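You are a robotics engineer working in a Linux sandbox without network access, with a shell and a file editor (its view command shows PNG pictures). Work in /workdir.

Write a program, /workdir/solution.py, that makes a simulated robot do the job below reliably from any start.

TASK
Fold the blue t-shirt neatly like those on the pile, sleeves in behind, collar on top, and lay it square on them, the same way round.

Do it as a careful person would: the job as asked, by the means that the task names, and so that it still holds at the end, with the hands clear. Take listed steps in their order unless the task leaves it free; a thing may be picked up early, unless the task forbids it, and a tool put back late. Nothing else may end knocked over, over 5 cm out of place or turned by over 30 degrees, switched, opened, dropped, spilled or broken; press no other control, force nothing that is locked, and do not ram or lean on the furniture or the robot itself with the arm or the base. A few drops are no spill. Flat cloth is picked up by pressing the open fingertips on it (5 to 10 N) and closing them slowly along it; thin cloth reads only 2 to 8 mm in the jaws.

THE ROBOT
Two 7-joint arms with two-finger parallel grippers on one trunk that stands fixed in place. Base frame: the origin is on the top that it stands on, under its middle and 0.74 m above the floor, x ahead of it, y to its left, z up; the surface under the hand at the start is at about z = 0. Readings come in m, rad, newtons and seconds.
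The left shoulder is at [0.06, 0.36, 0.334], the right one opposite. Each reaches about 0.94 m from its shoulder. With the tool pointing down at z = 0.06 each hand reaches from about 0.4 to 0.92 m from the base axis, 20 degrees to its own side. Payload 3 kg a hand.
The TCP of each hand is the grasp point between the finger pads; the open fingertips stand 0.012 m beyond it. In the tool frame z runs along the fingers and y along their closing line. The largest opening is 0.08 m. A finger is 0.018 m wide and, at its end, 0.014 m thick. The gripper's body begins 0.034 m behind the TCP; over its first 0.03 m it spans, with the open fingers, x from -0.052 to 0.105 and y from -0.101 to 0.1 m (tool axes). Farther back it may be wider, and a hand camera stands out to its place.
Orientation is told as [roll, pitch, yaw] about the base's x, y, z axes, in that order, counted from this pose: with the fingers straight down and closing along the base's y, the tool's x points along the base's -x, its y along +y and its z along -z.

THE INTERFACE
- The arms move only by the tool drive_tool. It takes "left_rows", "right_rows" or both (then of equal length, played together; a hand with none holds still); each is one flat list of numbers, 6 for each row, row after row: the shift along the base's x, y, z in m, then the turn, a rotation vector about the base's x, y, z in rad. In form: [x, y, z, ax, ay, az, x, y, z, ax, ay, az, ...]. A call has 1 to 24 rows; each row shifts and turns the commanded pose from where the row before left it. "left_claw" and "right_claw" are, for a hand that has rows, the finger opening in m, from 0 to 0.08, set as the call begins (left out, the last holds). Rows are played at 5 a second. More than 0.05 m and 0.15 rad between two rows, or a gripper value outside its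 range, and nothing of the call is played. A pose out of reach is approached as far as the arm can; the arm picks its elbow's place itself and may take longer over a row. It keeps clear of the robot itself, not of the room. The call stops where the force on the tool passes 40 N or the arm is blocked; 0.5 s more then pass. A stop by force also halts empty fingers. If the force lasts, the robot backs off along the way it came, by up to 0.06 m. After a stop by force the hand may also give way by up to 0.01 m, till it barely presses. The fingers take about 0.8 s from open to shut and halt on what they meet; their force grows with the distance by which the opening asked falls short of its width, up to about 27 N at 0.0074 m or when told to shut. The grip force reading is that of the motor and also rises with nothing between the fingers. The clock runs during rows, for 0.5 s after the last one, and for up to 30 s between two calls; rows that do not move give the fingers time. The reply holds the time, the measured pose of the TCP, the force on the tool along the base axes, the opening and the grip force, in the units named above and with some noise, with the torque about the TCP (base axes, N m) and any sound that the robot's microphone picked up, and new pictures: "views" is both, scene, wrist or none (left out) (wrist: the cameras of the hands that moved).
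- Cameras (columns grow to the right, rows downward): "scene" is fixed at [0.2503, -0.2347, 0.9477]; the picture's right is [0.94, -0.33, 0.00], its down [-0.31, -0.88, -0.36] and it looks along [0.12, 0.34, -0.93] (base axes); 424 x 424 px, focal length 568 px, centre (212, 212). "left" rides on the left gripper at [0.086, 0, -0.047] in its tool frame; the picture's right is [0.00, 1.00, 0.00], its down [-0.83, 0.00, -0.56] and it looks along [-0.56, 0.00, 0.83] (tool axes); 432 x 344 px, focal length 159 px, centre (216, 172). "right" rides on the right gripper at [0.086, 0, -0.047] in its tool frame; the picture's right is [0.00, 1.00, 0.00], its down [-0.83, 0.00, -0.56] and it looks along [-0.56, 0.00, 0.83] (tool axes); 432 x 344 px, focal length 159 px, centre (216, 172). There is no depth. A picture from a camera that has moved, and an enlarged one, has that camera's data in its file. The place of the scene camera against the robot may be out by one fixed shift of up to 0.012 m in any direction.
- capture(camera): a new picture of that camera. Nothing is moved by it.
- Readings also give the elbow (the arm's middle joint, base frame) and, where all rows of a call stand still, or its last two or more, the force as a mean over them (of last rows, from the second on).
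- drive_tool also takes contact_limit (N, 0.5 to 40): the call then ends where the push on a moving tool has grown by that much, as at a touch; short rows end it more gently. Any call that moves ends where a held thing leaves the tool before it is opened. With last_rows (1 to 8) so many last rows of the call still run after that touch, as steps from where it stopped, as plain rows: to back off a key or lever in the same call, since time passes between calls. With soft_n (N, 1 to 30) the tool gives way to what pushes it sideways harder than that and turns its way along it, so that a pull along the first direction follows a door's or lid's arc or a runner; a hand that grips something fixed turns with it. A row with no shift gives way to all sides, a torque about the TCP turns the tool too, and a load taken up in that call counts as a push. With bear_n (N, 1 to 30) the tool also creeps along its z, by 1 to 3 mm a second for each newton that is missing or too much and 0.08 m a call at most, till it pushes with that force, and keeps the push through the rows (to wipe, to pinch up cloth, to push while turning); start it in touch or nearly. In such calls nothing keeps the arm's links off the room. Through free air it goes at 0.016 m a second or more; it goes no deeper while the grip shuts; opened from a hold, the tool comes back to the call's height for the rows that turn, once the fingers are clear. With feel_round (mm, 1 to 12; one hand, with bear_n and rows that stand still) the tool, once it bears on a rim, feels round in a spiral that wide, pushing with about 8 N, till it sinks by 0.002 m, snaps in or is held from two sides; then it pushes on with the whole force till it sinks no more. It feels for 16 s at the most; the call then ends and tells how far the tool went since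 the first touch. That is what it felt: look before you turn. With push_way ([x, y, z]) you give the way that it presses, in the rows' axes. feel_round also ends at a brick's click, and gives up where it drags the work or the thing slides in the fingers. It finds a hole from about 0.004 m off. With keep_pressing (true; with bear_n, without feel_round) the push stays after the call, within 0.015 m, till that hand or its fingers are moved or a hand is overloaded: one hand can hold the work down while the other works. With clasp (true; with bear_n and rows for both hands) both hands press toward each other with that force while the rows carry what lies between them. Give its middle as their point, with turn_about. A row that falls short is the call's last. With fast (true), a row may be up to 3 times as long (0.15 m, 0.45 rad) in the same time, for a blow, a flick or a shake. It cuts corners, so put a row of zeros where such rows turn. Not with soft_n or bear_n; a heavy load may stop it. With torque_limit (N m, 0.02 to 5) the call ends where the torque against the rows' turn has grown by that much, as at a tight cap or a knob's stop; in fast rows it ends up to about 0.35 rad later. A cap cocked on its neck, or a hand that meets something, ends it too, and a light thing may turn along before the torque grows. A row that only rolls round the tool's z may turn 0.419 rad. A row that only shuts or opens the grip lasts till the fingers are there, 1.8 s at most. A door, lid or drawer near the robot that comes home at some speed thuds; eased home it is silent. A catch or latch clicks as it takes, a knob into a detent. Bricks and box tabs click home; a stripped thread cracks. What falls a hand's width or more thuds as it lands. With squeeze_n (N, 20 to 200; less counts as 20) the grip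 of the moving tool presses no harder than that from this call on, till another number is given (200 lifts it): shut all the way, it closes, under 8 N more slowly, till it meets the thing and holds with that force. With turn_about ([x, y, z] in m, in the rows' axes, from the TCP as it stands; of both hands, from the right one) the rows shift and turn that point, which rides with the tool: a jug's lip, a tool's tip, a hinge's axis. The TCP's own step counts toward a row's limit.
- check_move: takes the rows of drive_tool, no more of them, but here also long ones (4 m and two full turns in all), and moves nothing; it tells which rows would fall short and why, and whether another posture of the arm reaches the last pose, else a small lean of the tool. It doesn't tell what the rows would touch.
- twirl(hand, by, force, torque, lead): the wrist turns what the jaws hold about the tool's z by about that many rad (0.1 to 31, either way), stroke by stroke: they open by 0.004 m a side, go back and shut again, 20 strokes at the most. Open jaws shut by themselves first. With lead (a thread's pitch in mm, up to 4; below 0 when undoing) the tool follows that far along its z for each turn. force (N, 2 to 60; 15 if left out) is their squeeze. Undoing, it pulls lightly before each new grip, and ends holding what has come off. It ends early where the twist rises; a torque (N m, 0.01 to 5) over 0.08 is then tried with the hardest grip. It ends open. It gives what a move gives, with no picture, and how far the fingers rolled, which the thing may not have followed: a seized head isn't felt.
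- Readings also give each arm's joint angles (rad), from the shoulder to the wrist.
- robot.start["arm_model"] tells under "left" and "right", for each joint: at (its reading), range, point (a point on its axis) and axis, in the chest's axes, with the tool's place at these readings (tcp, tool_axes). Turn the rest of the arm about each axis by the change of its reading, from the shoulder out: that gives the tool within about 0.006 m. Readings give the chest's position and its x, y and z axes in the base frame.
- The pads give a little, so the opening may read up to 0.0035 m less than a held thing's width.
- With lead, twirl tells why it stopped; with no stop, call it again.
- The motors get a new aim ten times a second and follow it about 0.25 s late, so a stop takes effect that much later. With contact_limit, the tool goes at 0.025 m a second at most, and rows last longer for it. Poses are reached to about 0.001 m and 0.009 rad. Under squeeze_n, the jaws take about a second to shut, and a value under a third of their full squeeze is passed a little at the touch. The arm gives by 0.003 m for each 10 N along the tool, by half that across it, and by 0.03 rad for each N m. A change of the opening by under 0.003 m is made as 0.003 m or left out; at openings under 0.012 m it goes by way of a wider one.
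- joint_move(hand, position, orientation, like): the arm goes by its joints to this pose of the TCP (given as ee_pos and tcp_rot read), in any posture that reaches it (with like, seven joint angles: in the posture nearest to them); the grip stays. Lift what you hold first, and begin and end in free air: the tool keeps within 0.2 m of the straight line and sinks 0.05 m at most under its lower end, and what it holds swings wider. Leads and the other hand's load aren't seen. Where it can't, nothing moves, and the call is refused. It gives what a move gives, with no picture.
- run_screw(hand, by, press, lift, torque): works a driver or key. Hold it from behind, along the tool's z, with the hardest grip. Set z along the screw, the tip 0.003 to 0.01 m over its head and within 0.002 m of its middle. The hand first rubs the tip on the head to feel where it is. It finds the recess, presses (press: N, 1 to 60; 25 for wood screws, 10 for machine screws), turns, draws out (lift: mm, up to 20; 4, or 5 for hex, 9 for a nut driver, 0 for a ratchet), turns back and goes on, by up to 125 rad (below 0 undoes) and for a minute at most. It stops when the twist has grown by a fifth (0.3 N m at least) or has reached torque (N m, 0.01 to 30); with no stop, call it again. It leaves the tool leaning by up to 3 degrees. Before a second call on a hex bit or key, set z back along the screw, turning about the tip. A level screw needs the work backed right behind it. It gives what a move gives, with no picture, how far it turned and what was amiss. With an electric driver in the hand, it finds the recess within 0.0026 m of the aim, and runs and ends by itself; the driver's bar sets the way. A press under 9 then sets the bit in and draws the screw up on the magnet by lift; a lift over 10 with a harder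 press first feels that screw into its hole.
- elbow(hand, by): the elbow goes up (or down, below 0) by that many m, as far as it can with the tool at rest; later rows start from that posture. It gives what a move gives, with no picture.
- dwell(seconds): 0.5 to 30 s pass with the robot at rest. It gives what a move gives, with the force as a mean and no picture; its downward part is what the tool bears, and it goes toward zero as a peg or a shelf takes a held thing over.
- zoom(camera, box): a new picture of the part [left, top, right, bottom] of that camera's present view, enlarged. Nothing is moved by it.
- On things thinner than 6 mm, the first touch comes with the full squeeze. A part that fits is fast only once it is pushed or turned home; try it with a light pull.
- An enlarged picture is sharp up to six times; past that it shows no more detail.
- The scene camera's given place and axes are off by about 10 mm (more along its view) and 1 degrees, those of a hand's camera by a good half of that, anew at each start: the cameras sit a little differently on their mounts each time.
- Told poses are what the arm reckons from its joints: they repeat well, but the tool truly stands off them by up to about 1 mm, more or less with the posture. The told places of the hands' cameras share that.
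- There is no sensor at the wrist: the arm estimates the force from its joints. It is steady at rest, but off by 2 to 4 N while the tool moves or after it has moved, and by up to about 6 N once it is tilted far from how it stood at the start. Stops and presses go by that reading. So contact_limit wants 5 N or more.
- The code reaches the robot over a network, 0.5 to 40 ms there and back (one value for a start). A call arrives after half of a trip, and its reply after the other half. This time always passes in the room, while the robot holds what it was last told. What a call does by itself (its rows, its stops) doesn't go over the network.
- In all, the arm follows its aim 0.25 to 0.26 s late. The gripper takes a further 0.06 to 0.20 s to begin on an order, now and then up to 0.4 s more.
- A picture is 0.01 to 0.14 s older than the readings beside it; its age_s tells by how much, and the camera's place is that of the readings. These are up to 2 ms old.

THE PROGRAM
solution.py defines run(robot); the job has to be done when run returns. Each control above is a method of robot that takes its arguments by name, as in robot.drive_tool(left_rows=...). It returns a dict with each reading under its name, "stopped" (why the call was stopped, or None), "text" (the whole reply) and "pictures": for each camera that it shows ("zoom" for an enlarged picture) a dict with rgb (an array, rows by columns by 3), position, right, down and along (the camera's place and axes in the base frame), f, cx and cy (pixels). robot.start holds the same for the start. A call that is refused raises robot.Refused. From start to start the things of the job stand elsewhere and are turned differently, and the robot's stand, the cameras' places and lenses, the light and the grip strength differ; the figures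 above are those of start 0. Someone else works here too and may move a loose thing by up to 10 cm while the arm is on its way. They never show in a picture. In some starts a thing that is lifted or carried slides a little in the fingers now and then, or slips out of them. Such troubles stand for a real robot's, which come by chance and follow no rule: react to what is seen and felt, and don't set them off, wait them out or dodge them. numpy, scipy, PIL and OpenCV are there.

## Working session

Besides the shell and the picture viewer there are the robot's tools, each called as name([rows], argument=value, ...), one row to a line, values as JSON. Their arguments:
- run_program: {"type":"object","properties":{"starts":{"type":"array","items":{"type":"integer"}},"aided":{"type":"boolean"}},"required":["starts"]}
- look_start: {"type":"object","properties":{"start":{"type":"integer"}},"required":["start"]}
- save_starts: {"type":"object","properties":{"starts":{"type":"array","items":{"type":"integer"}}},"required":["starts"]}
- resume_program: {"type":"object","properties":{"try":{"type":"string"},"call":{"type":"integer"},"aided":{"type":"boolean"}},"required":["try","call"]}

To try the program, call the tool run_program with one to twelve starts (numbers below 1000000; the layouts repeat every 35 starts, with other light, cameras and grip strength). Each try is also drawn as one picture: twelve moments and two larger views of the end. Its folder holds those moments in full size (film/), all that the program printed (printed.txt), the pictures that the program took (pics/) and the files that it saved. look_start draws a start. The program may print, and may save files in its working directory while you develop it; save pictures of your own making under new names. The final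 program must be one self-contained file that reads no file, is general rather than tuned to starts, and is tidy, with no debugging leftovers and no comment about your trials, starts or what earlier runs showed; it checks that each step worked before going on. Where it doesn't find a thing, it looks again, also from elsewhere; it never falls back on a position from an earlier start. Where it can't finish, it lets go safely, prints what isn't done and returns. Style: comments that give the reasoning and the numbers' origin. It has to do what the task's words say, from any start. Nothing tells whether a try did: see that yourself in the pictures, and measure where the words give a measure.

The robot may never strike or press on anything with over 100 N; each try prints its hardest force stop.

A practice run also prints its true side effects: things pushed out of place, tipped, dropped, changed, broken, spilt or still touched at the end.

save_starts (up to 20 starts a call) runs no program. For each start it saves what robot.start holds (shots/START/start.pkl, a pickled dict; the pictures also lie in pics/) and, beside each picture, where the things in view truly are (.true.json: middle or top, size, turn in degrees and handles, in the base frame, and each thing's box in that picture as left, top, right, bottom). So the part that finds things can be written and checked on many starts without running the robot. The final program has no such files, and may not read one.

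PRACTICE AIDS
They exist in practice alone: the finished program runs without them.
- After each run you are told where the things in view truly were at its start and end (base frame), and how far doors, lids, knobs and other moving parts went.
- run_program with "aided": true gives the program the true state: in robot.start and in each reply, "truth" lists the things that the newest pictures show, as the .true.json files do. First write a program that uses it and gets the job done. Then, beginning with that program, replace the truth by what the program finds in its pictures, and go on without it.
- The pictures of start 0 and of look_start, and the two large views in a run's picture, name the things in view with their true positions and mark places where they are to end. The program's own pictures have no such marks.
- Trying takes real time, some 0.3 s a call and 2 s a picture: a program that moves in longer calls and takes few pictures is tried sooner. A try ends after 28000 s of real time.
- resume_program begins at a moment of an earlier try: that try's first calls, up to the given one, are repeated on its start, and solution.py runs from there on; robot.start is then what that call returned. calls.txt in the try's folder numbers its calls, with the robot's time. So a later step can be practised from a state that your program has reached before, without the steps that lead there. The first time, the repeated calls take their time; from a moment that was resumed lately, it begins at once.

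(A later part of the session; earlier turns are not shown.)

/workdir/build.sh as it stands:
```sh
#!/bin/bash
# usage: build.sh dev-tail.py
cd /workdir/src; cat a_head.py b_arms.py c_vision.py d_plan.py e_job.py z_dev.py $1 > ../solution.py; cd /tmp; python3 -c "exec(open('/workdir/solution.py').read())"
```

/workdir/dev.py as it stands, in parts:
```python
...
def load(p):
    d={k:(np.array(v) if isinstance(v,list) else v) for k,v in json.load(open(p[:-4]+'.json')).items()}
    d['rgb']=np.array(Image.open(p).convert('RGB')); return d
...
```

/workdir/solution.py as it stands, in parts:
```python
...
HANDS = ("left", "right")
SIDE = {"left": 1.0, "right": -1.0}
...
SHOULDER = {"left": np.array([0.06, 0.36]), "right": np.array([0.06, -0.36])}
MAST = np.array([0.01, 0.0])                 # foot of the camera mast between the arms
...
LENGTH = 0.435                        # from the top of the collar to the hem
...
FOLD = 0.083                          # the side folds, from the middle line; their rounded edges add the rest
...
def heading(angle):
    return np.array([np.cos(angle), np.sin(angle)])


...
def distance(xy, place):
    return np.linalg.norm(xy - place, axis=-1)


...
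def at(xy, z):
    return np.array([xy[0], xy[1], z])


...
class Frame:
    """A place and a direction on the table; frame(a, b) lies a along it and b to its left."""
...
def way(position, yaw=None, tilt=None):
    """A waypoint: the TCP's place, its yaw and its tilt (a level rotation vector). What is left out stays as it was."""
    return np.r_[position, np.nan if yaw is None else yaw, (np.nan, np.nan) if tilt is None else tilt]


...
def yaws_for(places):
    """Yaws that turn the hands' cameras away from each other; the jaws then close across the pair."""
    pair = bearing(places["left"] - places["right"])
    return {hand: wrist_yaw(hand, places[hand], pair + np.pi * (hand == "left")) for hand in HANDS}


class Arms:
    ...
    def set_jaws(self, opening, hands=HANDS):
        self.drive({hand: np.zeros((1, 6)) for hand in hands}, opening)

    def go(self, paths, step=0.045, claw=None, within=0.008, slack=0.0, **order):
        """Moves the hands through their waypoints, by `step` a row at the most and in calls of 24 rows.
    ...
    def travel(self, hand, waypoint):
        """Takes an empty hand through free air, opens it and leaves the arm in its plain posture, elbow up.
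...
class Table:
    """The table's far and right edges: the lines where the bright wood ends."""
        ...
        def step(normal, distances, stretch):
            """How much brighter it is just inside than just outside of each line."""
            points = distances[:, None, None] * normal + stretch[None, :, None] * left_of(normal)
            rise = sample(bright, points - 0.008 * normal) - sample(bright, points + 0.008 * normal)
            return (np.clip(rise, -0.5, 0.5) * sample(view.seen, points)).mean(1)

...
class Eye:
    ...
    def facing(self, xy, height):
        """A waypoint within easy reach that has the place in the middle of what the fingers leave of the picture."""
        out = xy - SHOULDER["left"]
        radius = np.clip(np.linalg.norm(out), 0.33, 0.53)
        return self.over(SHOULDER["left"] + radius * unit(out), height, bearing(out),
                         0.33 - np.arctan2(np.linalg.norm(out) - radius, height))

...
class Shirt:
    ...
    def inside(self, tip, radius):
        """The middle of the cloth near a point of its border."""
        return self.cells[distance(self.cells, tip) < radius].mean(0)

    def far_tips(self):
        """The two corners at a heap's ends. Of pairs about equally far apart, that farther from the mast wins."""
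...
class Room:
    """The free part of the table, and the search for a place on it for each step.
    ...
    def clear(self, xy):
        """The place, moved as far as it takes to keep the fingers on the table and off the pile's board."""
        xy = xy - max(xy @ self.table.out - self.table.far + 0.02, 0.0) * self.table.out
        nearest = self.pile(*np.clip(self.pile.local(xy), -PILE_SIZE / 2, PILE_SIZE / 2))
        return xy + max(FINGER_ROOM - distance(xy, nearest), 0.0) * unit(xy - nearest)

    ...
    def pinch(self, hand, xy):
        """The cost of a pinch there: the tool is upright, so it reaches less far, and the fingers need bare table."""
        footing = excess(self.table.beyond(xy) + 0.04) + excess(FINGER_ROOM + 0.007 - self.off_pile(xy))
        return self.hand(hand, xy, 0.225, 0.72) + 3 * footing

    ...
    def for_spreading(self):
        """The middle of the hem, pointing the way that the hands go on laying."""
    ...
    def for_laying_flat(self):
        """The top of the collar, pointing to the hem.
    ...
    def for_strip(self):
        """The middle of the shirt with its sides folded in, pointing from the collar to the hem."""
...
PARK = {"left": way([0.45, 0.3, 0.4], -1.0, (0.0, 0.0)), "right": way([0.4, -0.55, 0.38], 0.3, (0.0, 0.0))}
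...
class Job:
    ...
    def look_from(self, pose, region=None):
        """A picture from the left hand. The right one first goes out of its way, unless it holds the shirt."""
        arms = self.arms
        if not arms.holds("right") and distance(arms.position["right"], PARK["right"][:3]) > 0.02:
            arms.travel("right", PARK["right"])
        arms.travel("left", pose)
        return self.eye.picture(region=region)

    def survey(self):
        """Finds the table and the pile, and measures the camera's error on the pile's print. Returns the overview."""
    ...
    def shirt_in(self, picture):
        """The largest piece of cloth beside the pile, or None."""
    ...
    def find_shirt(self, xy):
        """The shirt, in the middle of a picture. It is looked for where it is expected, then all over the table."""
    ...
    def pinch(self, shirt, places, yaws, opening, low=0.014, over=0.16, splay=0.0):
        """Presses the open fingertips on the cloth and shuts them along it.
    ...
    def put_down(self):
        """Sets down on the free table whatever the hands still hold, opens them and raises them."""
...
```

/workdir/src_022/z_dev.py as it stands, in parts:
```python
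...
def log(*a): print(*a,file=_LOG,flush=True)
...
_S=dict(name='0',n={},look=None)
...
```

run_program(starts=[2240,2241,2243,2250,2255,2256,2258,2260,2262,2263,2264,2269])

```text
start 2240: the program ran to its end; ended at 164 s after 118 calls; force stops 0; side effects: none; picture: runs/029_start2240/film.png
truly, at the start (base frame, m): blue t-shirt middle [0.331, -0.024, 0.035], its own corners (two of the hem, then the upper outer ends) [[0.404, -0.003, 0.002], [0.339, -0.027, 0.001], [0.253, 0.048, 0.001], [0.412, -0.085, 0.001]], the middle of its top edge [0.239, -0.029, 0.002], 21% lying open; folded blue t-shirt middle [0.382, 0.271, 0.037], turned 99.0 degrees; folded blue t-shirt middle [0.368, 0.271, 0.016], turned 96.0 degrees; t-shirt board middle [0.375, 0.273, 0.003], turned 98.0 degrees
truly, at the end (base frame, m): blue t-shirt middle [0.389, 0.273, 0.063], its own corners (two of the hem, then the upper outer ends) [[0.303, 0.253, 0.055], [0.306, 0.272, 0.067], [0.351, 0.257, 0.068], [0.342, 0.327, 0.07]], the middle of its top edge [0.281, 0.253, 0.052], 27% lying open; folded blue t-shirt middle [0.382, 0.271, 0.037], turned 99.0 degrees; folded blue t-shirt middle [0.368, 0.271, 0.016], turned 96.0 degrees; t-shirt board middle [0.375, 0.273, 0.003], turned 98.0 degrees
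The shirt lies folded on the pile.

start 2241: the program ran to its end; ended at 182 s after 118 calls; force stops 0; side effects: none; picture: runs/029_start2241/film.png
truly, at the start (base frame, m): blue t-shirt middle [0.404, -0.037, 0.035], its own corners (two of the hem, then the upper outer ends) [[0.478, -0.054, 0.002], [0.41, -0.044, 0.001], [0.37, 0.064, 0.001], [0.445, -0.13, 0.001]], the middle of its top edge [0.321, 0.002, 0.002], 21% lying open; folded blue t-shirt middle [0.384, 0.317, 0.037], turned 117.0 degrees; folded blue t-shirt middle [0.371, 0.322, 0.016], turned 115.0 degrees; t-shirt board middle [0.376, 0.317, 0.003], turned 116.0 degrees
truly, at the end (base frame, m): blue t-shirt middle [0.389, 0.321, 0.064], its own corners (two of the hem, then the upper outer ends) [[0.32, 0.249, 0.063], [0.311, 0.305, 0.055], [0.348, 0.302, 0.067], [0.328, 0.348, 0.074]], the middle of its top edge [0.3, 0.268, 0.049], 26% lying open; folded blue t-shirt middle [0.384, 0.317, 0.037], turned 117.0 degrees; folded blue t-shirt middle [0.371, 0.322, 0.016], turned 115.0 degrees; t-shirt board middle [0.376, 0.317, 0.003], turned 116.0 degrees
The shirt lies folded on the pile.

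start 2243: the program ran to its end; ended at 199 s after 118 calls; force stops 0; side effects: none; picture: runs/029_start2243/film.png
truly, at the start (base frame, m): blue t-shirt middle [0.28, 0.098, 0.035], its own corners (two of the hem, then the upper outer ends) [[0.355, 0.107, 0.002], [0.287, 0.094, 0.001], [0.215, 0.183, 0.001], [0.349, 0.024, 0.001]], the middle of its top edge [0.189, 0.109, 0.002], 21% lying open; folded blue t-shirt middle [0.411, 0.35, 0.037], turned 94.0 degrees; folded blue t-shirt middle [0.398, 0.355, 0.016], turned 91.0 degrees; t-shirt board middle [0.404, 0.353, 0.003], turned 93.0 degrees
truly, at the end (base frame, m): blue t-shirt middle [0.413, 0.353, 0.063], its own corners (two of the hem, then the upper outer ends) [[0.348, 0.331, 0.055], [0.344, 0.366, 0.057], [0.37, 0.335, 0.051], [0.354, 0.41, 0.065]], the middle of its top edge [0.297, 0.338, 0.048], 27% lying open; folded blue t-shirt middle [0.411, 0.35, 0.037], turned 94.0 degrees; folded blue t-shirt middle [0.398, 0.355, 0.016], turned 91.0 degrees; t-shirt board middle [0.404, 0.353, 0.003], turned 93.0 degrees
The shirt lies folded on the pile.

start 2250: the program ran to its end; ended at 179 s after 118 calls; force stops 0; side effects: none; picture: runs/029_start2250/film.png
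truly, at the start (base frame, m): blue t-shirt middle [0.403, 0.07, 0.035], its own corners (two of the hem, then the upper outer ends) [[0.478, 0.061, 0.002], [0.41, 0.064, 0.001], [0.36, 0.168, 0.001], [0.453, -0.018, 0.001]], the middle of its top edge [0.317, 0.102, 0.002], 21% lying open; folded blue t-shirt middle [0.426, 0.332, 0.037], turned 101.0 degrees; folded blue t-shirt middle [0.412, 0.331, 0.016], turned 99.0 degrees; t-shirt board middle [0.418, 0.334, 0.003], turned 100.0 degrees
truly, at the end (base frame, m): blue t-shirt middle [0.43, 0.335, 0.064], its own corners (two of the hem, then the upper outer ends) [[0.343, 0.303, 0.068], [0.358, 0.346, 0.062], [0.387, 0.291, 0.063], [0.378, 0.388, 0.073]], the middle of its top edge [0.327, 0.317, 0.053], 25% lying open; folded blue t-shirt middle [0.426, 0.332, 0.037], turned 101.0 degrees; folded blue t-shirt middle [0.412, 0.331, 0.016], turned 99.0 degrees; t-shirt board middle [0.418, 0.334, 0.003], turned 100.0 degrees
The shirt lies folded on the pile.

start 2255: the program ran to its end; ended at 186 s after 118 calls; force stops 0; side effects: none; picture: runs/029_start2255/film.png
truly, at the start (base frame, m): blue t-shirt middle [0.401, 0.062, 0.035], its own corners (two of the hem, then the upper outer ends) [[0.469, 0.03, 0.002], [0.405, 0.054, 0.001], [0.39, 0.168, 0.001], [0.421, -0.037, 0.001]], the middle of its top edge [0.328, 0.118, 0.002], 21% lying open; folded blue t-shirt middle [0.442, 0.394, 0.037], turned 107.0 degrees; folded blue t-shirt middle [0.429, 0.394, 0.016], turned 105.0 degrees; t-shirt board middle [0.434, 0.395, 0.003], turned 106.0 degrees
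truly, at the end (base frame, m): blue t-shirt middle [0.45, 0.399, 0.063], its own corners (two of the hem, then the upper outer ends) [[0.372, 0.355, 0.057], [0.355, 0.402, 0.057], [0.407, 0.352, 0.064], [0.39, 0.445, 0.069]], the middle of its top edge [0.348, 0.368, 0.049], 26% lying open; folded blue t-shirt middle [0.442, 0.394, 0.037], turned 107.0 degrees; folded blue t-shirt middle [0.429, 0.394, 0.016], turned 105.0 degrees; t-shirt board middle [0.434, 0.395, 0.003], turned 106.0 degrees
The shirt lies folded on the pile.

start 2256: the program ran to its end; ended at 182 s after 118 calls; force stops 0; side effects: none; picture: runs/029_start2256/film.png
truly, at the start (base frame, m): blue t-shirt middle [0.332, 0.039, 0.035], its own corners (two of the hem, then the upper outer ends) [[0.4, 0.006, 0.002], [0.336, 0.031, 0.001], [0.321, 0.145, 0.001], [0.352, -0.061, 0.001]], the middle of its top edge [0.26, 0.096, 0.002], 21% lying open; folded blue t-shirt middle [0.428, 0.435, 0.037], turned 76.0 degrees; folded blue t-shirt middle [0.421, 0.447, 0.016], turned 73.0 degrees; t-shirt board middle [0.422, 0.44, 0.003], turned 75.0 degrees
truly, at the end (base frame, m): blue t-shirt middle [0.437, 0.437, 0.066], its own corners (two of the hem, then the upper outer ends) [[0.363, 0.419, 0.063], [0.384, 0.492, 0.049], [0.386, 0.41, 0.067], [0.391, 0.508, 0.067]], the middle of its top edge [0.332, 0.466, 0.049], 25% lying open; folded blue t-shirt middle [0.428, 0.435, 0.037], turned 76.0 degrees; folded blue t-shirt middle [0.421, 0.447, 0.016], turned 73.0 degrees; t-shirt board middle [0.422, 0.44, 0.003], turned 75.0 degrees
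The shirt lies folded on the pile.

start 2258: the program ran to its end; ended at 197 s after 119 calls; force stops 0; side effects: none; picture: runs/029_start2258/film.png
truly, at the start (base frame, m): blue t-shirt middle [0.307, 0.127, 0.035], its own corners (two of the hem, then the upper outer ends) [[0.381, 0.11, 0.002], [0.313, 0.12, 0.001], [0.272, 0.228, 0.001], [0.349, 0.034, 0.001]], the middle of its top edge [0.224, 0.165, 0.002], 21% lying open; folded blue t-shirt middle [0.398, 0.467, 0.037], turned 106.0 degrees; t-shirt board middle [0.39, 0.468, 0.003], turned 105.0 degrees
truly, at the end (base frame, m): blue t-shirt middle [0.408, 0.471, 0.064], its own corners (two of the hem, then the upper outer ends) [[0.336, 0.42, 0.06], [0.315, 0.453, 0.058], [0.364, 0.43, 0.068], [0.348, 0.514, 0.068]], the middle of its top edge [0.303, 0.449, 0.05], 26% lying open; folded blue t-shirt middle [0.397, 0.467, 0.037], turned 106.0 degrees; folded blue t-shirt middle [0.384, 0.466, 0.016], turned 103.0 degrees; t-shirt board middle [0.39, 0.468, 0.003], turned 105.0 degrees
The shirt lies folded on the pile.

start 2260: the program ran to its end; ended at 184 s after 118 calls; force stops 0; side effects: none; picture: runs/029_start2260/film.png
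truly, at the start (base frame, m): blue t-shirt middle [0.407, 0.053, 0.035], its own corners (two of the hem, then the upper outer ends) [[0.479, 0.032, 0.002], [0.412, 0.046, 0.001], [0.379, 0.156, 0.001], [0.443, -0.042, 0.001]], the middle of its top edge [0.326, 0.097, 0.002], 21% lying open; folded blue t-shirt middle [0.405, 0.317, 0.037], turned 100.0 degrees; folded blue t-shirt middle [0.391, 0.316, 0.016], turned 97.0 degrees; t-shirt board middle [0.398, 0.319, 0.003], turned 99.0 degrees
truly, at the end (base frame, m): blue t-shirt middle [0.405, 0.32, 0.062], its own corners (two of the hem, then the upper outer ends) [[0.314, 0.269, 0.052], [0.331, 0.317, 0.055], [0.35, 0.289, 0.058], [0.356, 0.375, 0.071]], the middle of its top edge [0.301, 0.287, 0.049], 27% lying open; folded blue t-shirt middle [0.405, 0.317, 0.037], turned 100.0 degrees; folded blue t-shirt middle [0.391, 0.316, 0.016], turned 97.0 degrees; t-shirt board middle [0.398, 0.319, 0.003], turned 99.0 degrees
The shirt lies folded on the pile.

start 2262: the program ran to its end; ended at 174 s after 118 calls; force stops 0; side effects: none; picture: runs/029_start2262/film.png
truly, at the start (base frame, m): blue t-shirt middle [0.409, 0.003, 0.035], its own corners (two of the hem, then the upper outer ends) [[0.484, -0.01, 0.002], [0.415, -0.003, 0.001], [0.37, 0.102, 0.001], [0.456, -0.087, 0.001]], the middle of its top edge [0.324, 0.038, 0.002], 21% lying open; folded blue t-shirt middle [0.387, 0.375, 0.037], turned 71.0 degrees; t-shirt board middle [0.382, 0.381, 0.003], turned 69.0 degrees
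truly, at the end (base frame, m): blue t-shirt middle [0.392, 0.374, 0.063], its own corners (two of the hem, then the upper outer ends) [[0.312, 0.387, 0.052], [0.32, 0.409, 0.06], [0.347, 0.362, 0.061], [0.371, 0.445, 0.062]], the middle of its top edge [0.288, 0.407, 0.055], 26% lying open; t-shirt board middle [0.382, 0.381, 0.003], turned 69.0 degrees
The shirt lies folded on the pile.

start 2263: the program ran to its end; ended at 183 s after 119 calls; force stops 0; side effects: none; picture: runs/029_start2263/film.png
truly, at the start (base frame, m): blue t-shirt middle [0.313, 0.173, 0.035], its own corners (two of the hem, then the upper outer ends) [[0.388, 0.181, 0.002], [0.322, 0.169, 0.001], [0.248, 0.259, 0.001], [0.382, 0.099, 0.001]], the middle of its top edge [0.222, 0.184, 0.002], 21% lying open; folded blue t-shirt middle [0.443, 0.474, 0.037], turned 77.0 degrees; folded blue t-shirt middle [0.435, 0.486, 0.016], turned 74.0 degrees; t-shirt board middle [0.437, 0.479, 0.003], turned 75.0 degrees
truly, at the end (base frame, m): blue t-shirt middle [0.445, 0.476, 0.064], its own corners (two of the hem, then the upper outer ends) [[0.357, 0.484, 0.07], [0.356, 0.524, 0.053], [0.413, 0.438, 0.067], [0.424, 0.54, 0.064]], the middle of its top edge [0.345, 0.508, 0.053], 24% lying open; folded blue t-shirt middle [0.443, 0.474, 0.037], turned 77.0 degrees; folded blue t-shirt middle [0.435, 0.486, 0.016], turned 74.0 degrees; t-shirt board middle [0.437, 0.479, 0.003], turned 75.0 degrees
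The shirt lies folded on the pile.

start 2264: the program ran to its end; ended at 174 s after 118 calls; force stops 0; side effects: none; picture: runs/029_start2264/film.png
truly, at the start (base frame, m): blue t-shirt middle [0.333, -0.043, 0.035], its own corners (two of the hem, then the upper outer ends) [[0.403, -0.015, 0.002], [0.342, -0.045, 0.001], [0.247, 0.021, 0.001], [0.42, -0.095, 0.001]], the middle of its top edge [0.242, -0.058, 0.002], 21% lying open; folded blue t-shirt middle [0.4, 0.237, 0.037], turned 104.0 degrees; folded blue t-shirt middle [0.387, 0.235, 0.016], turned 102.0 degrees; t-shirt board middle [0.393, 0.238, 0.003], turned 103.0 degrees
truly, at the end (base frame, m): blue t-shirt middle [0.404, 0.238, 0.064], its own corners (two of the hem, then the upper outer ends) [[0.349, 0.204, 0.058], [0.32, 0.247, 0.056], [0.369, 0.188, 0.067], [0.338, 0.28, 0.064]], the middle of its top edge [0.301, 0.212, 0.049], 26% lying open; folded blue t-shirt middle [0.4, 0.237, 0.037], turned 104.0 degrees; folded blue t-shirt middle [0.387, 0.235, 0.016], turned 102.0 degrees; t-shirt board middle [0.393, 0.238, 0.003], turned 103.0 degrees
The shirt lies folded on the pile.

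start 2269: the program ran to its end; ended at 172 s after 118 calls; force stops 0; side effects: none; picture: runs/029_start2269/film.png
truly, at the start (base frame, m): blue t-shirt middle [0.404, 0.042, 0.035], its own corners (two of the hem, then the upper outer ends) [[0.479, 0.041, 0.002], [0.411, 0.037, 0.001], [0.35, 0.134, 0.001], [0.463, -0.04, 0.001]], the middle of its top edge [0.314, 0.064, 0.002], 21% lying open; folded blue t-shirt middle [0.389, 0.331, 0.037], turned 122.0 degrees; folded blue t-shirt middle [0.377, 0.336, 0.016], turned 119.0 degrees; t-shirt board middle [0.381, 0.331, 0.003], turned 120.0 degrees
truly, at the end (base frame, m): blue t-shirt middle [0.397, 0.335, 0.063], its own corners (two of the hem, then the upper outer ends) [[0.335, 0.281, 0.055], [0.298, 0.32, 0.059], [0.362, 0.314, 0.065], [0.319, 0.348, 0.068]], the middle of its top edge [0.308, 0.279, 0.049], 26% lying open; folded blue t-shirt middle [0.389, 0.331, 0.037], turned 122.0 degrees; folded blue t-shirt middle [0.377, 0.336, 0.016], turned 119.0 degrees; t-shirt board middle [0.381, 0.331, 0.003], turned 120.0 degrees
The shirt lies folded on the pile.
```

```bash
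cd /workdir; python3 fv.py 029 end all 360
```

```text
start lay nz|    L    W | left right fold coll | out | print a b ang
 2240  0  14|  227  194 |   97  -95  117 -108 |   3 | 10 -9 -5 | The shirt lies folded on the pile.
 2241  1  14|  224  180 |   90  -88  116 -106 |   2 | 9 -4 -2 | The shirt lies folded on the pile.
 2243  3  14|  235  187 |   97  -88  117 -117 |   3 | 8 -6 0 | The shirt lies folded on the pile.
 2250 10  14|  225  183 |   95  -86  114 -109 |   1 | 8 -2 -1 | The shirt lies folded on the pile.
 2255 15  14|  230  182 |   94  -86  121 -107 |   7 | 12 1 -4 | The shirt lies folded on the pile.
 2256 16  14|  225  177 |   90  -85  117 -106 |   2 | 10 -1 0 | The shirt lies folded on the pile.
 2258 18  14|  230  190 |  100  -87  126 -102 |  11 | 22 6 1 | The shirt lies folded on the pile.
 2260 20  14|  227  192 |   99  -92  113 -111 |   4 | 9 -8 0 | The shirt lies folded on the pile.
 2262 22  14|  225  182 |   92  -88  113 -111 |  -2 | 10 -2 0 | The shirt lies folded on the pile.
 2263 23  14|  227  180 |   91  -87  112 -113 |  -1 | 10 10 -1 | The shirt lies folded on the pile.
 2264 24  14|  227  178 |   88  -88  116 -109 |   1 | 10 -6 0 | The shirt lies folded on the pile.
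 2269 29  14|  228  180 |   87  -91  119 -108 |   4 | 9 -2 -1 | The shirt lies folded on the pile.
```

View /tmp/a.png

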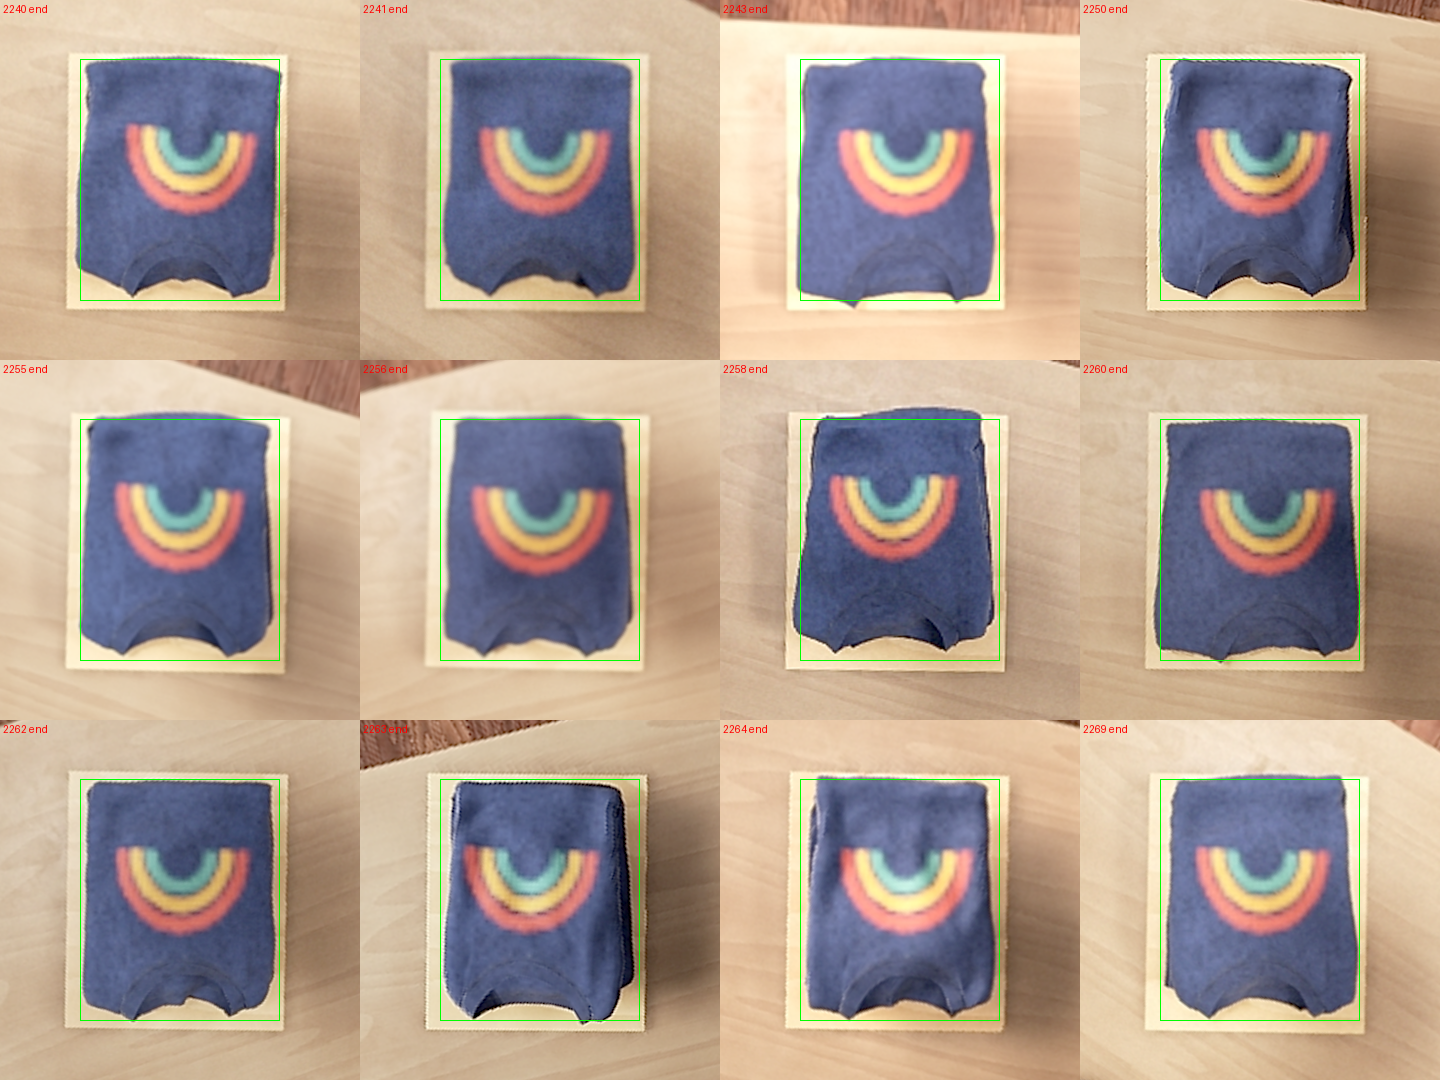

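```bash
cd /workdir
cat src/h1.py; python3 - <<'EOF'
import json,numpy as np
L=json.load(open('layouts.json')); T=json.load(open('tables.json'))
print(L['0'],len(T))
for n in range(35):
    l=L[str(n)]; t=T.get(str(n))
    print(n,{k:np.round(v,3).tolist() for k,v in l.items()},np.round(t,2) if t else None)
EOF
```

```text
LOW=lambda w:[(0.025-w,0.115,0.15),(-0.11,0.065,0.4),(-0.07,0.045,0.4),(0.0,0.033,0.3)]
V=dict(hem=(0.014,0.014,0.04,0.151),hemyaw=0.785,flap=0.076,width=0.169,taut=0.01,clay=LOW,inset=0.032,open3=(0.04,0.045),low3=0.0135)
LAY=json.load(open('/workdir/layouts.json')); TAB=json.load(open('/workdir/tables.json'))
def keep(*a): pass
def mark(*a): pass
def snap(*a): pass
class Fake:
    def __init__(s,**k): s.__dict__.update(k)
def virtual(job,n):
    L=LAY[str(n)]; far,ang,right=TAB.get(str(n),(0.6,0,0.52))
    T=Table.__new__(Table); T.out,T.far,T.right=heading(ang),far,right
    pile=Frame(L['pile'][:2],L['pile'][2]); job.room=room=Room(T,pile)
    H=Frame(L['heap'],bearing(np.subtract(L['neck'],L['heap']))); tips=np.array([H(.076,-.077),H(-.095,.06)]); tips=tips[np.argsort(-tips[:,1])]
    def look(xy,half=.31,height=.52): job.look_from(job.eye.facing(xy,height)); return S
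    job.look_at=look; job.has_moved=lambda *a:False; job.eye.picture=lambda *a,**k:None; job.check_hold=lambda *a:None
    job.look_at_pile=lambda z:look(pile.origin)
    globals()['find_pile']=lambda *a:None
    held=set(); job.arms.holds=lambda h:h in held
    p0=Job.pinch; l0=Job.let_go
    job.pinch=lambda sh,pl,*a,**k:(p0(job,sh,pl,*a,**k),held.update(pl))
    job.let_go=lambda *a:(held.clear(),l0(job,*a))
    F1=room.for_spreading(); F2=room.for_laying_flat(); F3=room.for_strip(); ST=Frame(F3(-.22),F3.angle)
    def hem_point(line,flap): return Frame(line(max(LENGTH-.055,distance(line.origin,F2(LENGTH,-FOLD))*0)),line.angle)
    S=Fake(middle=MAST,far_tips=lambda:dict(zip(HANDS,tips)),inside=lambda t,r:t,near_hem=lambda:{h:F1(-.005,s*.15) for h,s in SIDE.items()},
        shoulder_point=lambda:(F2(.05,-FOLD),.04),chest=Frame(F2(.12),F2.angle),corner=lambda *a:F2(LENGTH,-.15),hem_point=hem_point,strip=lambda:(ST,np.zeros((5,2))))
    log('LAYOUT',n,'pile',pile,'spread',F1,'flat',F2,'strip',F3)
    for step,place in((job.spread,H.origin),(job.lay_flat,F1(.14)),(job.fold_sides,F2(.2)),(job.stack,F3.origin)):
        log('STAGE',n,step.__name__)
        try: look(place); step(S)
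        except Trouble as t:
            log('TROUBLE',n,step.__name__,t); held.clear(); job.put_down()
    look(pile.origin)
def run(robot):
    job=Job(robot); arms=job.arms
    shirt=job.shirt_in(job.survey()); shirt=job.find_shirt(shirt.middle)
    tips={h:shirt.inside(t,.023) for h,t in shirt.far_tips().items()}; job.has_moved=lambda *a:False
    job.pinch(shirt,{'right':tips['right']},yaws_for(tips),.048,low=.0148,over=.2) if arms.go({'left':[PARK['left']]},step=.1) is None else 0
    arms.go({'right':[way(at(arms.position['right'],.4)),way([.5,-.3,.45]),way([.55,-.72,.45])]},step=.1,within=.1); arms.set_jaws(.08,['right']); robot.dwell(seconds=2)
    k=STARTS.index(START)
    for n in JOBS[k::len(STARTS)]: virtual(job,n)
STARTS=[4+35*k for k in range(10,22)]; JOBS=list(range(35))
{'pile': [0.382, 0.271, 0.15707963267948966], 'heap': [0.331, -0.024], 'neck': [0.239, -0.029]} 24
0 {'pile': [0.382, 0.271, 0.157], 'heap': [0.331, -0.024], 'neck': [0.239, -0.029]} None
1 {'pile': [0.384, 0.317, 0.471], 'heap': [0.404, -0.038], 'neck': [0.321, 0.002]} [ 0.62 -0.02  0.58]
2 {'pile': [0.549, 0.193, -0.838], 'heap': [0.253, 0.055], 'neck': [0.23, 0.145]} [ 0.42 -0.78  0.85]
3 {'pile': [0.411, 0.35, 0.07], 'heap': [0.28, 0.098], 'neck': [0.189, 0.109]} [0.58 0.   0.49]
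4 {'pile': [0.438, 0.498, -0.052], 'heap': [0.381, 0.13], 'neck': [0.289, 0.13]} [ 0.62 -0.02  0.44]
5 {'pile': [0.473, 0.316, 0.017], 'heap': [0.341, 0.055], 'neck': [0.265, 0.107]} [0.62 0.   0.54]
6 {'pile': [0.381, 0.334, -0.175], 'heap': [0.368, -0.027], 'neck': [0.276, -0.024]} [0.62 0.02 0.56]
7 {'pile': [0.387, 0.145, 0.209], 'heap': [0.391, -0.215], 'neck': [0.301, -0.193]} [ 0.61 -0.02  0.72]
8 {'pile': [0.541, 0.245, -0.367], 'heap': [0.223, 0.094], 'neck': [0.164, 0.165]} [ 0.42 -0.78  0.85]
9 {'pile': [0.351, 0.39, 0.105], 'heap': [0.359, 0.08], 'neck': [0.276, 0.12]} [0.57 0.   0.51]
10 {'pile': [0.426, 0.332, 0.192], 'heap': [0.403, 0.07], 'neck': [0.317, 0.102]} [0.62 0.   0.52]
11 {'pile': [0.518, 0.234, -1.117], 'heap': [0.26, 0.076], 'neck': [0.209, 0.153]} [ 0.42 -0.78  0.85]
12 {'pile': [0.596, 0.249, -0.541], 'heap': [0.281, 0.046], 'neck': [0.211, 0.106]} [ 0.42 -0.78  0.85]
13 {'pile': [0.315, 0.309, 0.297], 'heap': [0.22, -0.005], 'neck': [0.129, 0.007]} [0.52 0.   0.56]
14 {'pile': [0.384, 0.397, -0.07], 'heap': [0.27, -0.035], 'neck': [0.181, -0.009]} [0.57 0.   0.56]
15 {'pile': [0.442, 0.394, 0.297], 'heap': [0.401, 0.062], 'neck': [0.328, 0.118]} [ 0.62 -0.02  0.49]
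16 {'pile': [0.428, 0.435, -0.244], 'heap': [0.332, 0.039], 'neck': [0.259, 0.096]} None
17 {'pile': [0.502, 0.227, -0.838], 'heap': [0.255, 0.08], 'neck': [0.18, 0.133]} [ 0.41 -0.8   0.85]
18 {'pile': [0.398, 0.467, 0.279], 'heap': [0.307, 0.127], 'neck': [0.224, 0.165]} None
19 {'pile': [0.583, 0.197, -0.576], 'heap': [0.333, 0.074], 'neck': [0.26, 0.13]} [ 0.47 -0.78  0.3 ]
20 {'pile': [0.405, 0.317, 0.175], 'heap': [0.407, 0.053], 'neck': [0.326, 0.097]} [0.63 0.   0.54]
21 {'pile': [0.392, 0.43, 0.436], 'heap': [0.384, 0.085], 'neck': [0.293, 0.099]} None
22 {'pile': [0.387, 0.376, -0.332], 'heap': [0.409, 0.003], 'neck': [0.324, 0.038]} None
23 {'pile': [0.443, 0.474, -0.227], 'heap': [0.313, 0.173], 'neck': [0.222, 0.184]} None
24 {'pile': [0.4, 0.237, 0.244], 'heap': [0.333, -0.043], 'neck': [0.242, -0.058]} [0.62 0.   0.66]
25 {'pile': [0.377, 0.465, 0.052], 'heap': [0.338, 0.008], 'neck': [0.253, 0.041]} None
26 {'pile': [0.383, 0.373, -0.175], 'heap': [0.403, 0.012], 'neck': [0.312, 0.024]} None
27 {'pile': [0.54, 0.186, -0.716], 'heap': [0.258, 0.054], 'neck': [0.241, 0.144]} [ 0.41 -0.78  0.85]
28 {'pile': [0.376, 0.408, -0.436], 'heap': [0.344, 0.121], 'neck': [0.253, 0.135]} [0.57 0.   0.49]
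29 {'pile': [0.389, 0.331, 0.559], 'heap': [0.404, 0.042], 'neck': [0.314, 0.064]} None
30 {'pile': [0.443, 0.275, -0.052], 'heap': [0.417, -0.017], 'neck': [0.326, -0.006]} [0.62 0.02 0.62]
31 {'pile': [0.349, 0.367, 0.227], 'heap': [0.272, 0.097], 'neck': [0.18, 0.101]} [0.57 0.   0.5 ]
32 {'pile': [0.41, 0.375, -0.436], 'heap': [0.385, 0.039], 'neck': [0.301, 0.077]} None
33 {'pile': [0.426, 0.365, -0.541], 'heap': [0.413, 0.045], 'neck': [0.325, 0.071]} [ 0.61 -0.02  0.51]
34 {'pile': [0.387, 0.375, -0.087], 'heap': [0.4, 0.01], 'neck': [0.318, 0.052]} None
```

```bash
cd /workdir; cat > src/h3.py <<'EOF'
SNAPS=set()
LAY=json.load(open('/workdir/layouts.json')); TAB=json.load(open('/workdir/tables.json'))
def keep(*a): pass
def mark(*a): pass
def snap(*a): pass
class Fake:
    def __init__(s,**k): s.__dict__.update(k)
def synth(seed):
    rng=np.random.default_rng(seed); n=seed%35; L=LAY[str(n)]; far,ang,right=TAB.get(str(n),(0.61,0,0.52))
    T=Table.__new__(Table); T.out,T.far,T.right=heading(ang),far,right
    while True:
        heap=L['heap']+rng.uniform(-.035,.035,2); pile=L['pile'][:2]+rng.uniform(-.03,.03,2)
        if distance(heap,pile)>.262 and .135<far-pile@T.out<.26 and .18<far-heap@T.out<.33 and heap[0]>.21 and distance(pile,SHOULDER['right'])<.945 and distance(pile,SHOULDER['left'])>.255: break
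    return T,Frame(pile,ang+rng.uniform(-.56,.56)),Frame(heap,ang+np.radians(rng.uniform(140,192))),rng
def virtual(job,seed):
    T,pile,H,rng=synth(seed); job.room=room=Room(T,pile); job.done.clear(); job.misses=0
    tips=np.array([H(.072,-.07),H(-.088,.055)]); tips=tips[np.argsort(-tips[:,1])]
    def look(xy,half=.31,height=.52): job.look_from(job.eye.facing(xy,height)); return S
    job.look_at=look; job.has_moved=lambda *a:False; job.eye.picture=lambda *a,**k:None
    jig=lambda F:Frame(F.origin+rng.normal(size=2)*.01,F.angle+rng.normal()*.05)
    F1=jig(room.for_spreading()); F2=jig(room.for_laying_flat()); F3=jig(room.for_strip()); ST=Frame(F3(-.22),F3.angle)
    S=Fake(middle=MAST,far_tips=lambda:dict(zip(HANDS,tips)),inside=lambda t,r:t,near_hem=lambda:{h:F1(-.005,s*.155) for h,s in SIDE.items()},
        shoulder_point=lambda:(F2(.045,-FOLD),.045),chest=Frame(F2(.12),F2.angle),hem_point=lambda l,f:Frame(l(LENGTH-.045),l.angle),strip=lambda:(ST,np.zeros((5,2))))
    log('JOB',seed,seed%35,'heap',H,'pile',pile,'spread',F1,'flat',F2,'strip',F3)
    for step,place in((job.spread,H.origin),(job.lay_flat,F1(.14)),(job.fold_sides,F2(.2)),(job.stack,F3.origin)):
        log('STAGE',step.__name__)
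        try: look(place); step(S)
        except (Trouble,job.robot.Refused) as t:
            log('TROUBLE',step.__name__,t); job.put_down()
        look(pile.origin)
    log('END')
def run(robot):
    job=Job(robot); arms=job.arms
    shirt=job.shirt_in(job.survey()); shirt=job.find_shirt(shirt.middle)
    tips={h:shirt.inside(t,.023) for h,t in shirt.far_tips().items()}; job.has_moved=lambda *a:False
    arms.travel('left',PARK['left'])
    job.pinch(shirt,{'right':tips['right']},yaws_for(tips),.048,low=.0148,over=.2)
    arms.go({'right':[way(at(arms.position['right'],.4)),way([.5,-.3,.45]),way([.55,-.72,.45])]},step=.045,within=.1); arms.set_jaws(.08,['right']); robot.dwell(seconds=2)
    r0=arms.read
    def read(r):
        r0(r); arms.opening={h:max(o,.004) for h,o in arms.opening.items()}
    arms.read=read; _S['look']=None; globals()['_save']=lambda *a:'x'
    k=STARTS.index(START)
    for j in JOBS[k::len(STARTS)]: virtual(job,j)
STARTS=[4+35*k for k in range(10,22)]; JOBS=list(range(35,35+108))
EOF
./build.sh h3.py; cd /tmp; python3 - <<'EOF'
exec(open('/workdir/solution.py').read())
for s in JOBS: T,p,H,_=synth(s)
print(p,H)
EOF
cd /workdir; cat > t39.py <<'EOF'
import re,glob,sys
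R=[];N=0
for d in sorted(glob.glob(f'runs/{sys.argv[1]}_start*')):
    for T in open(d+'/log.txt').read().split('JOB ')[1:]:
        N+=1; head=T.split('\n')[0]; out=[]
        for S in T.split('STAGE ')[1:]:
            name=S.split('\n')[0]; t=S.count('TEXT'); tr=re.findall('TROUBLE.*',S); st=re.findall(r'\] (stopped[^|]*)',S)
            if len(sys.argv)>2 and int(head.split()[0])==int(sys.argv[2]) and name==sys.argv[3]: print(head); print(S)
            if tr or st or t>2: out.append(f'{name}: {t} short {[x[8:70] for x in tr]} {[x[:60] for x in st][:1]}')
        if out: R.append((int(head.split()[0]),head.split()[1],out))
if len(sys.argv)==2:
    print(N)
    for r in sorted(R): print(*r)
EOF
```

```text
(0.558, 0.221) at -28 deg (0.220, 0.028) at 142 deg
```

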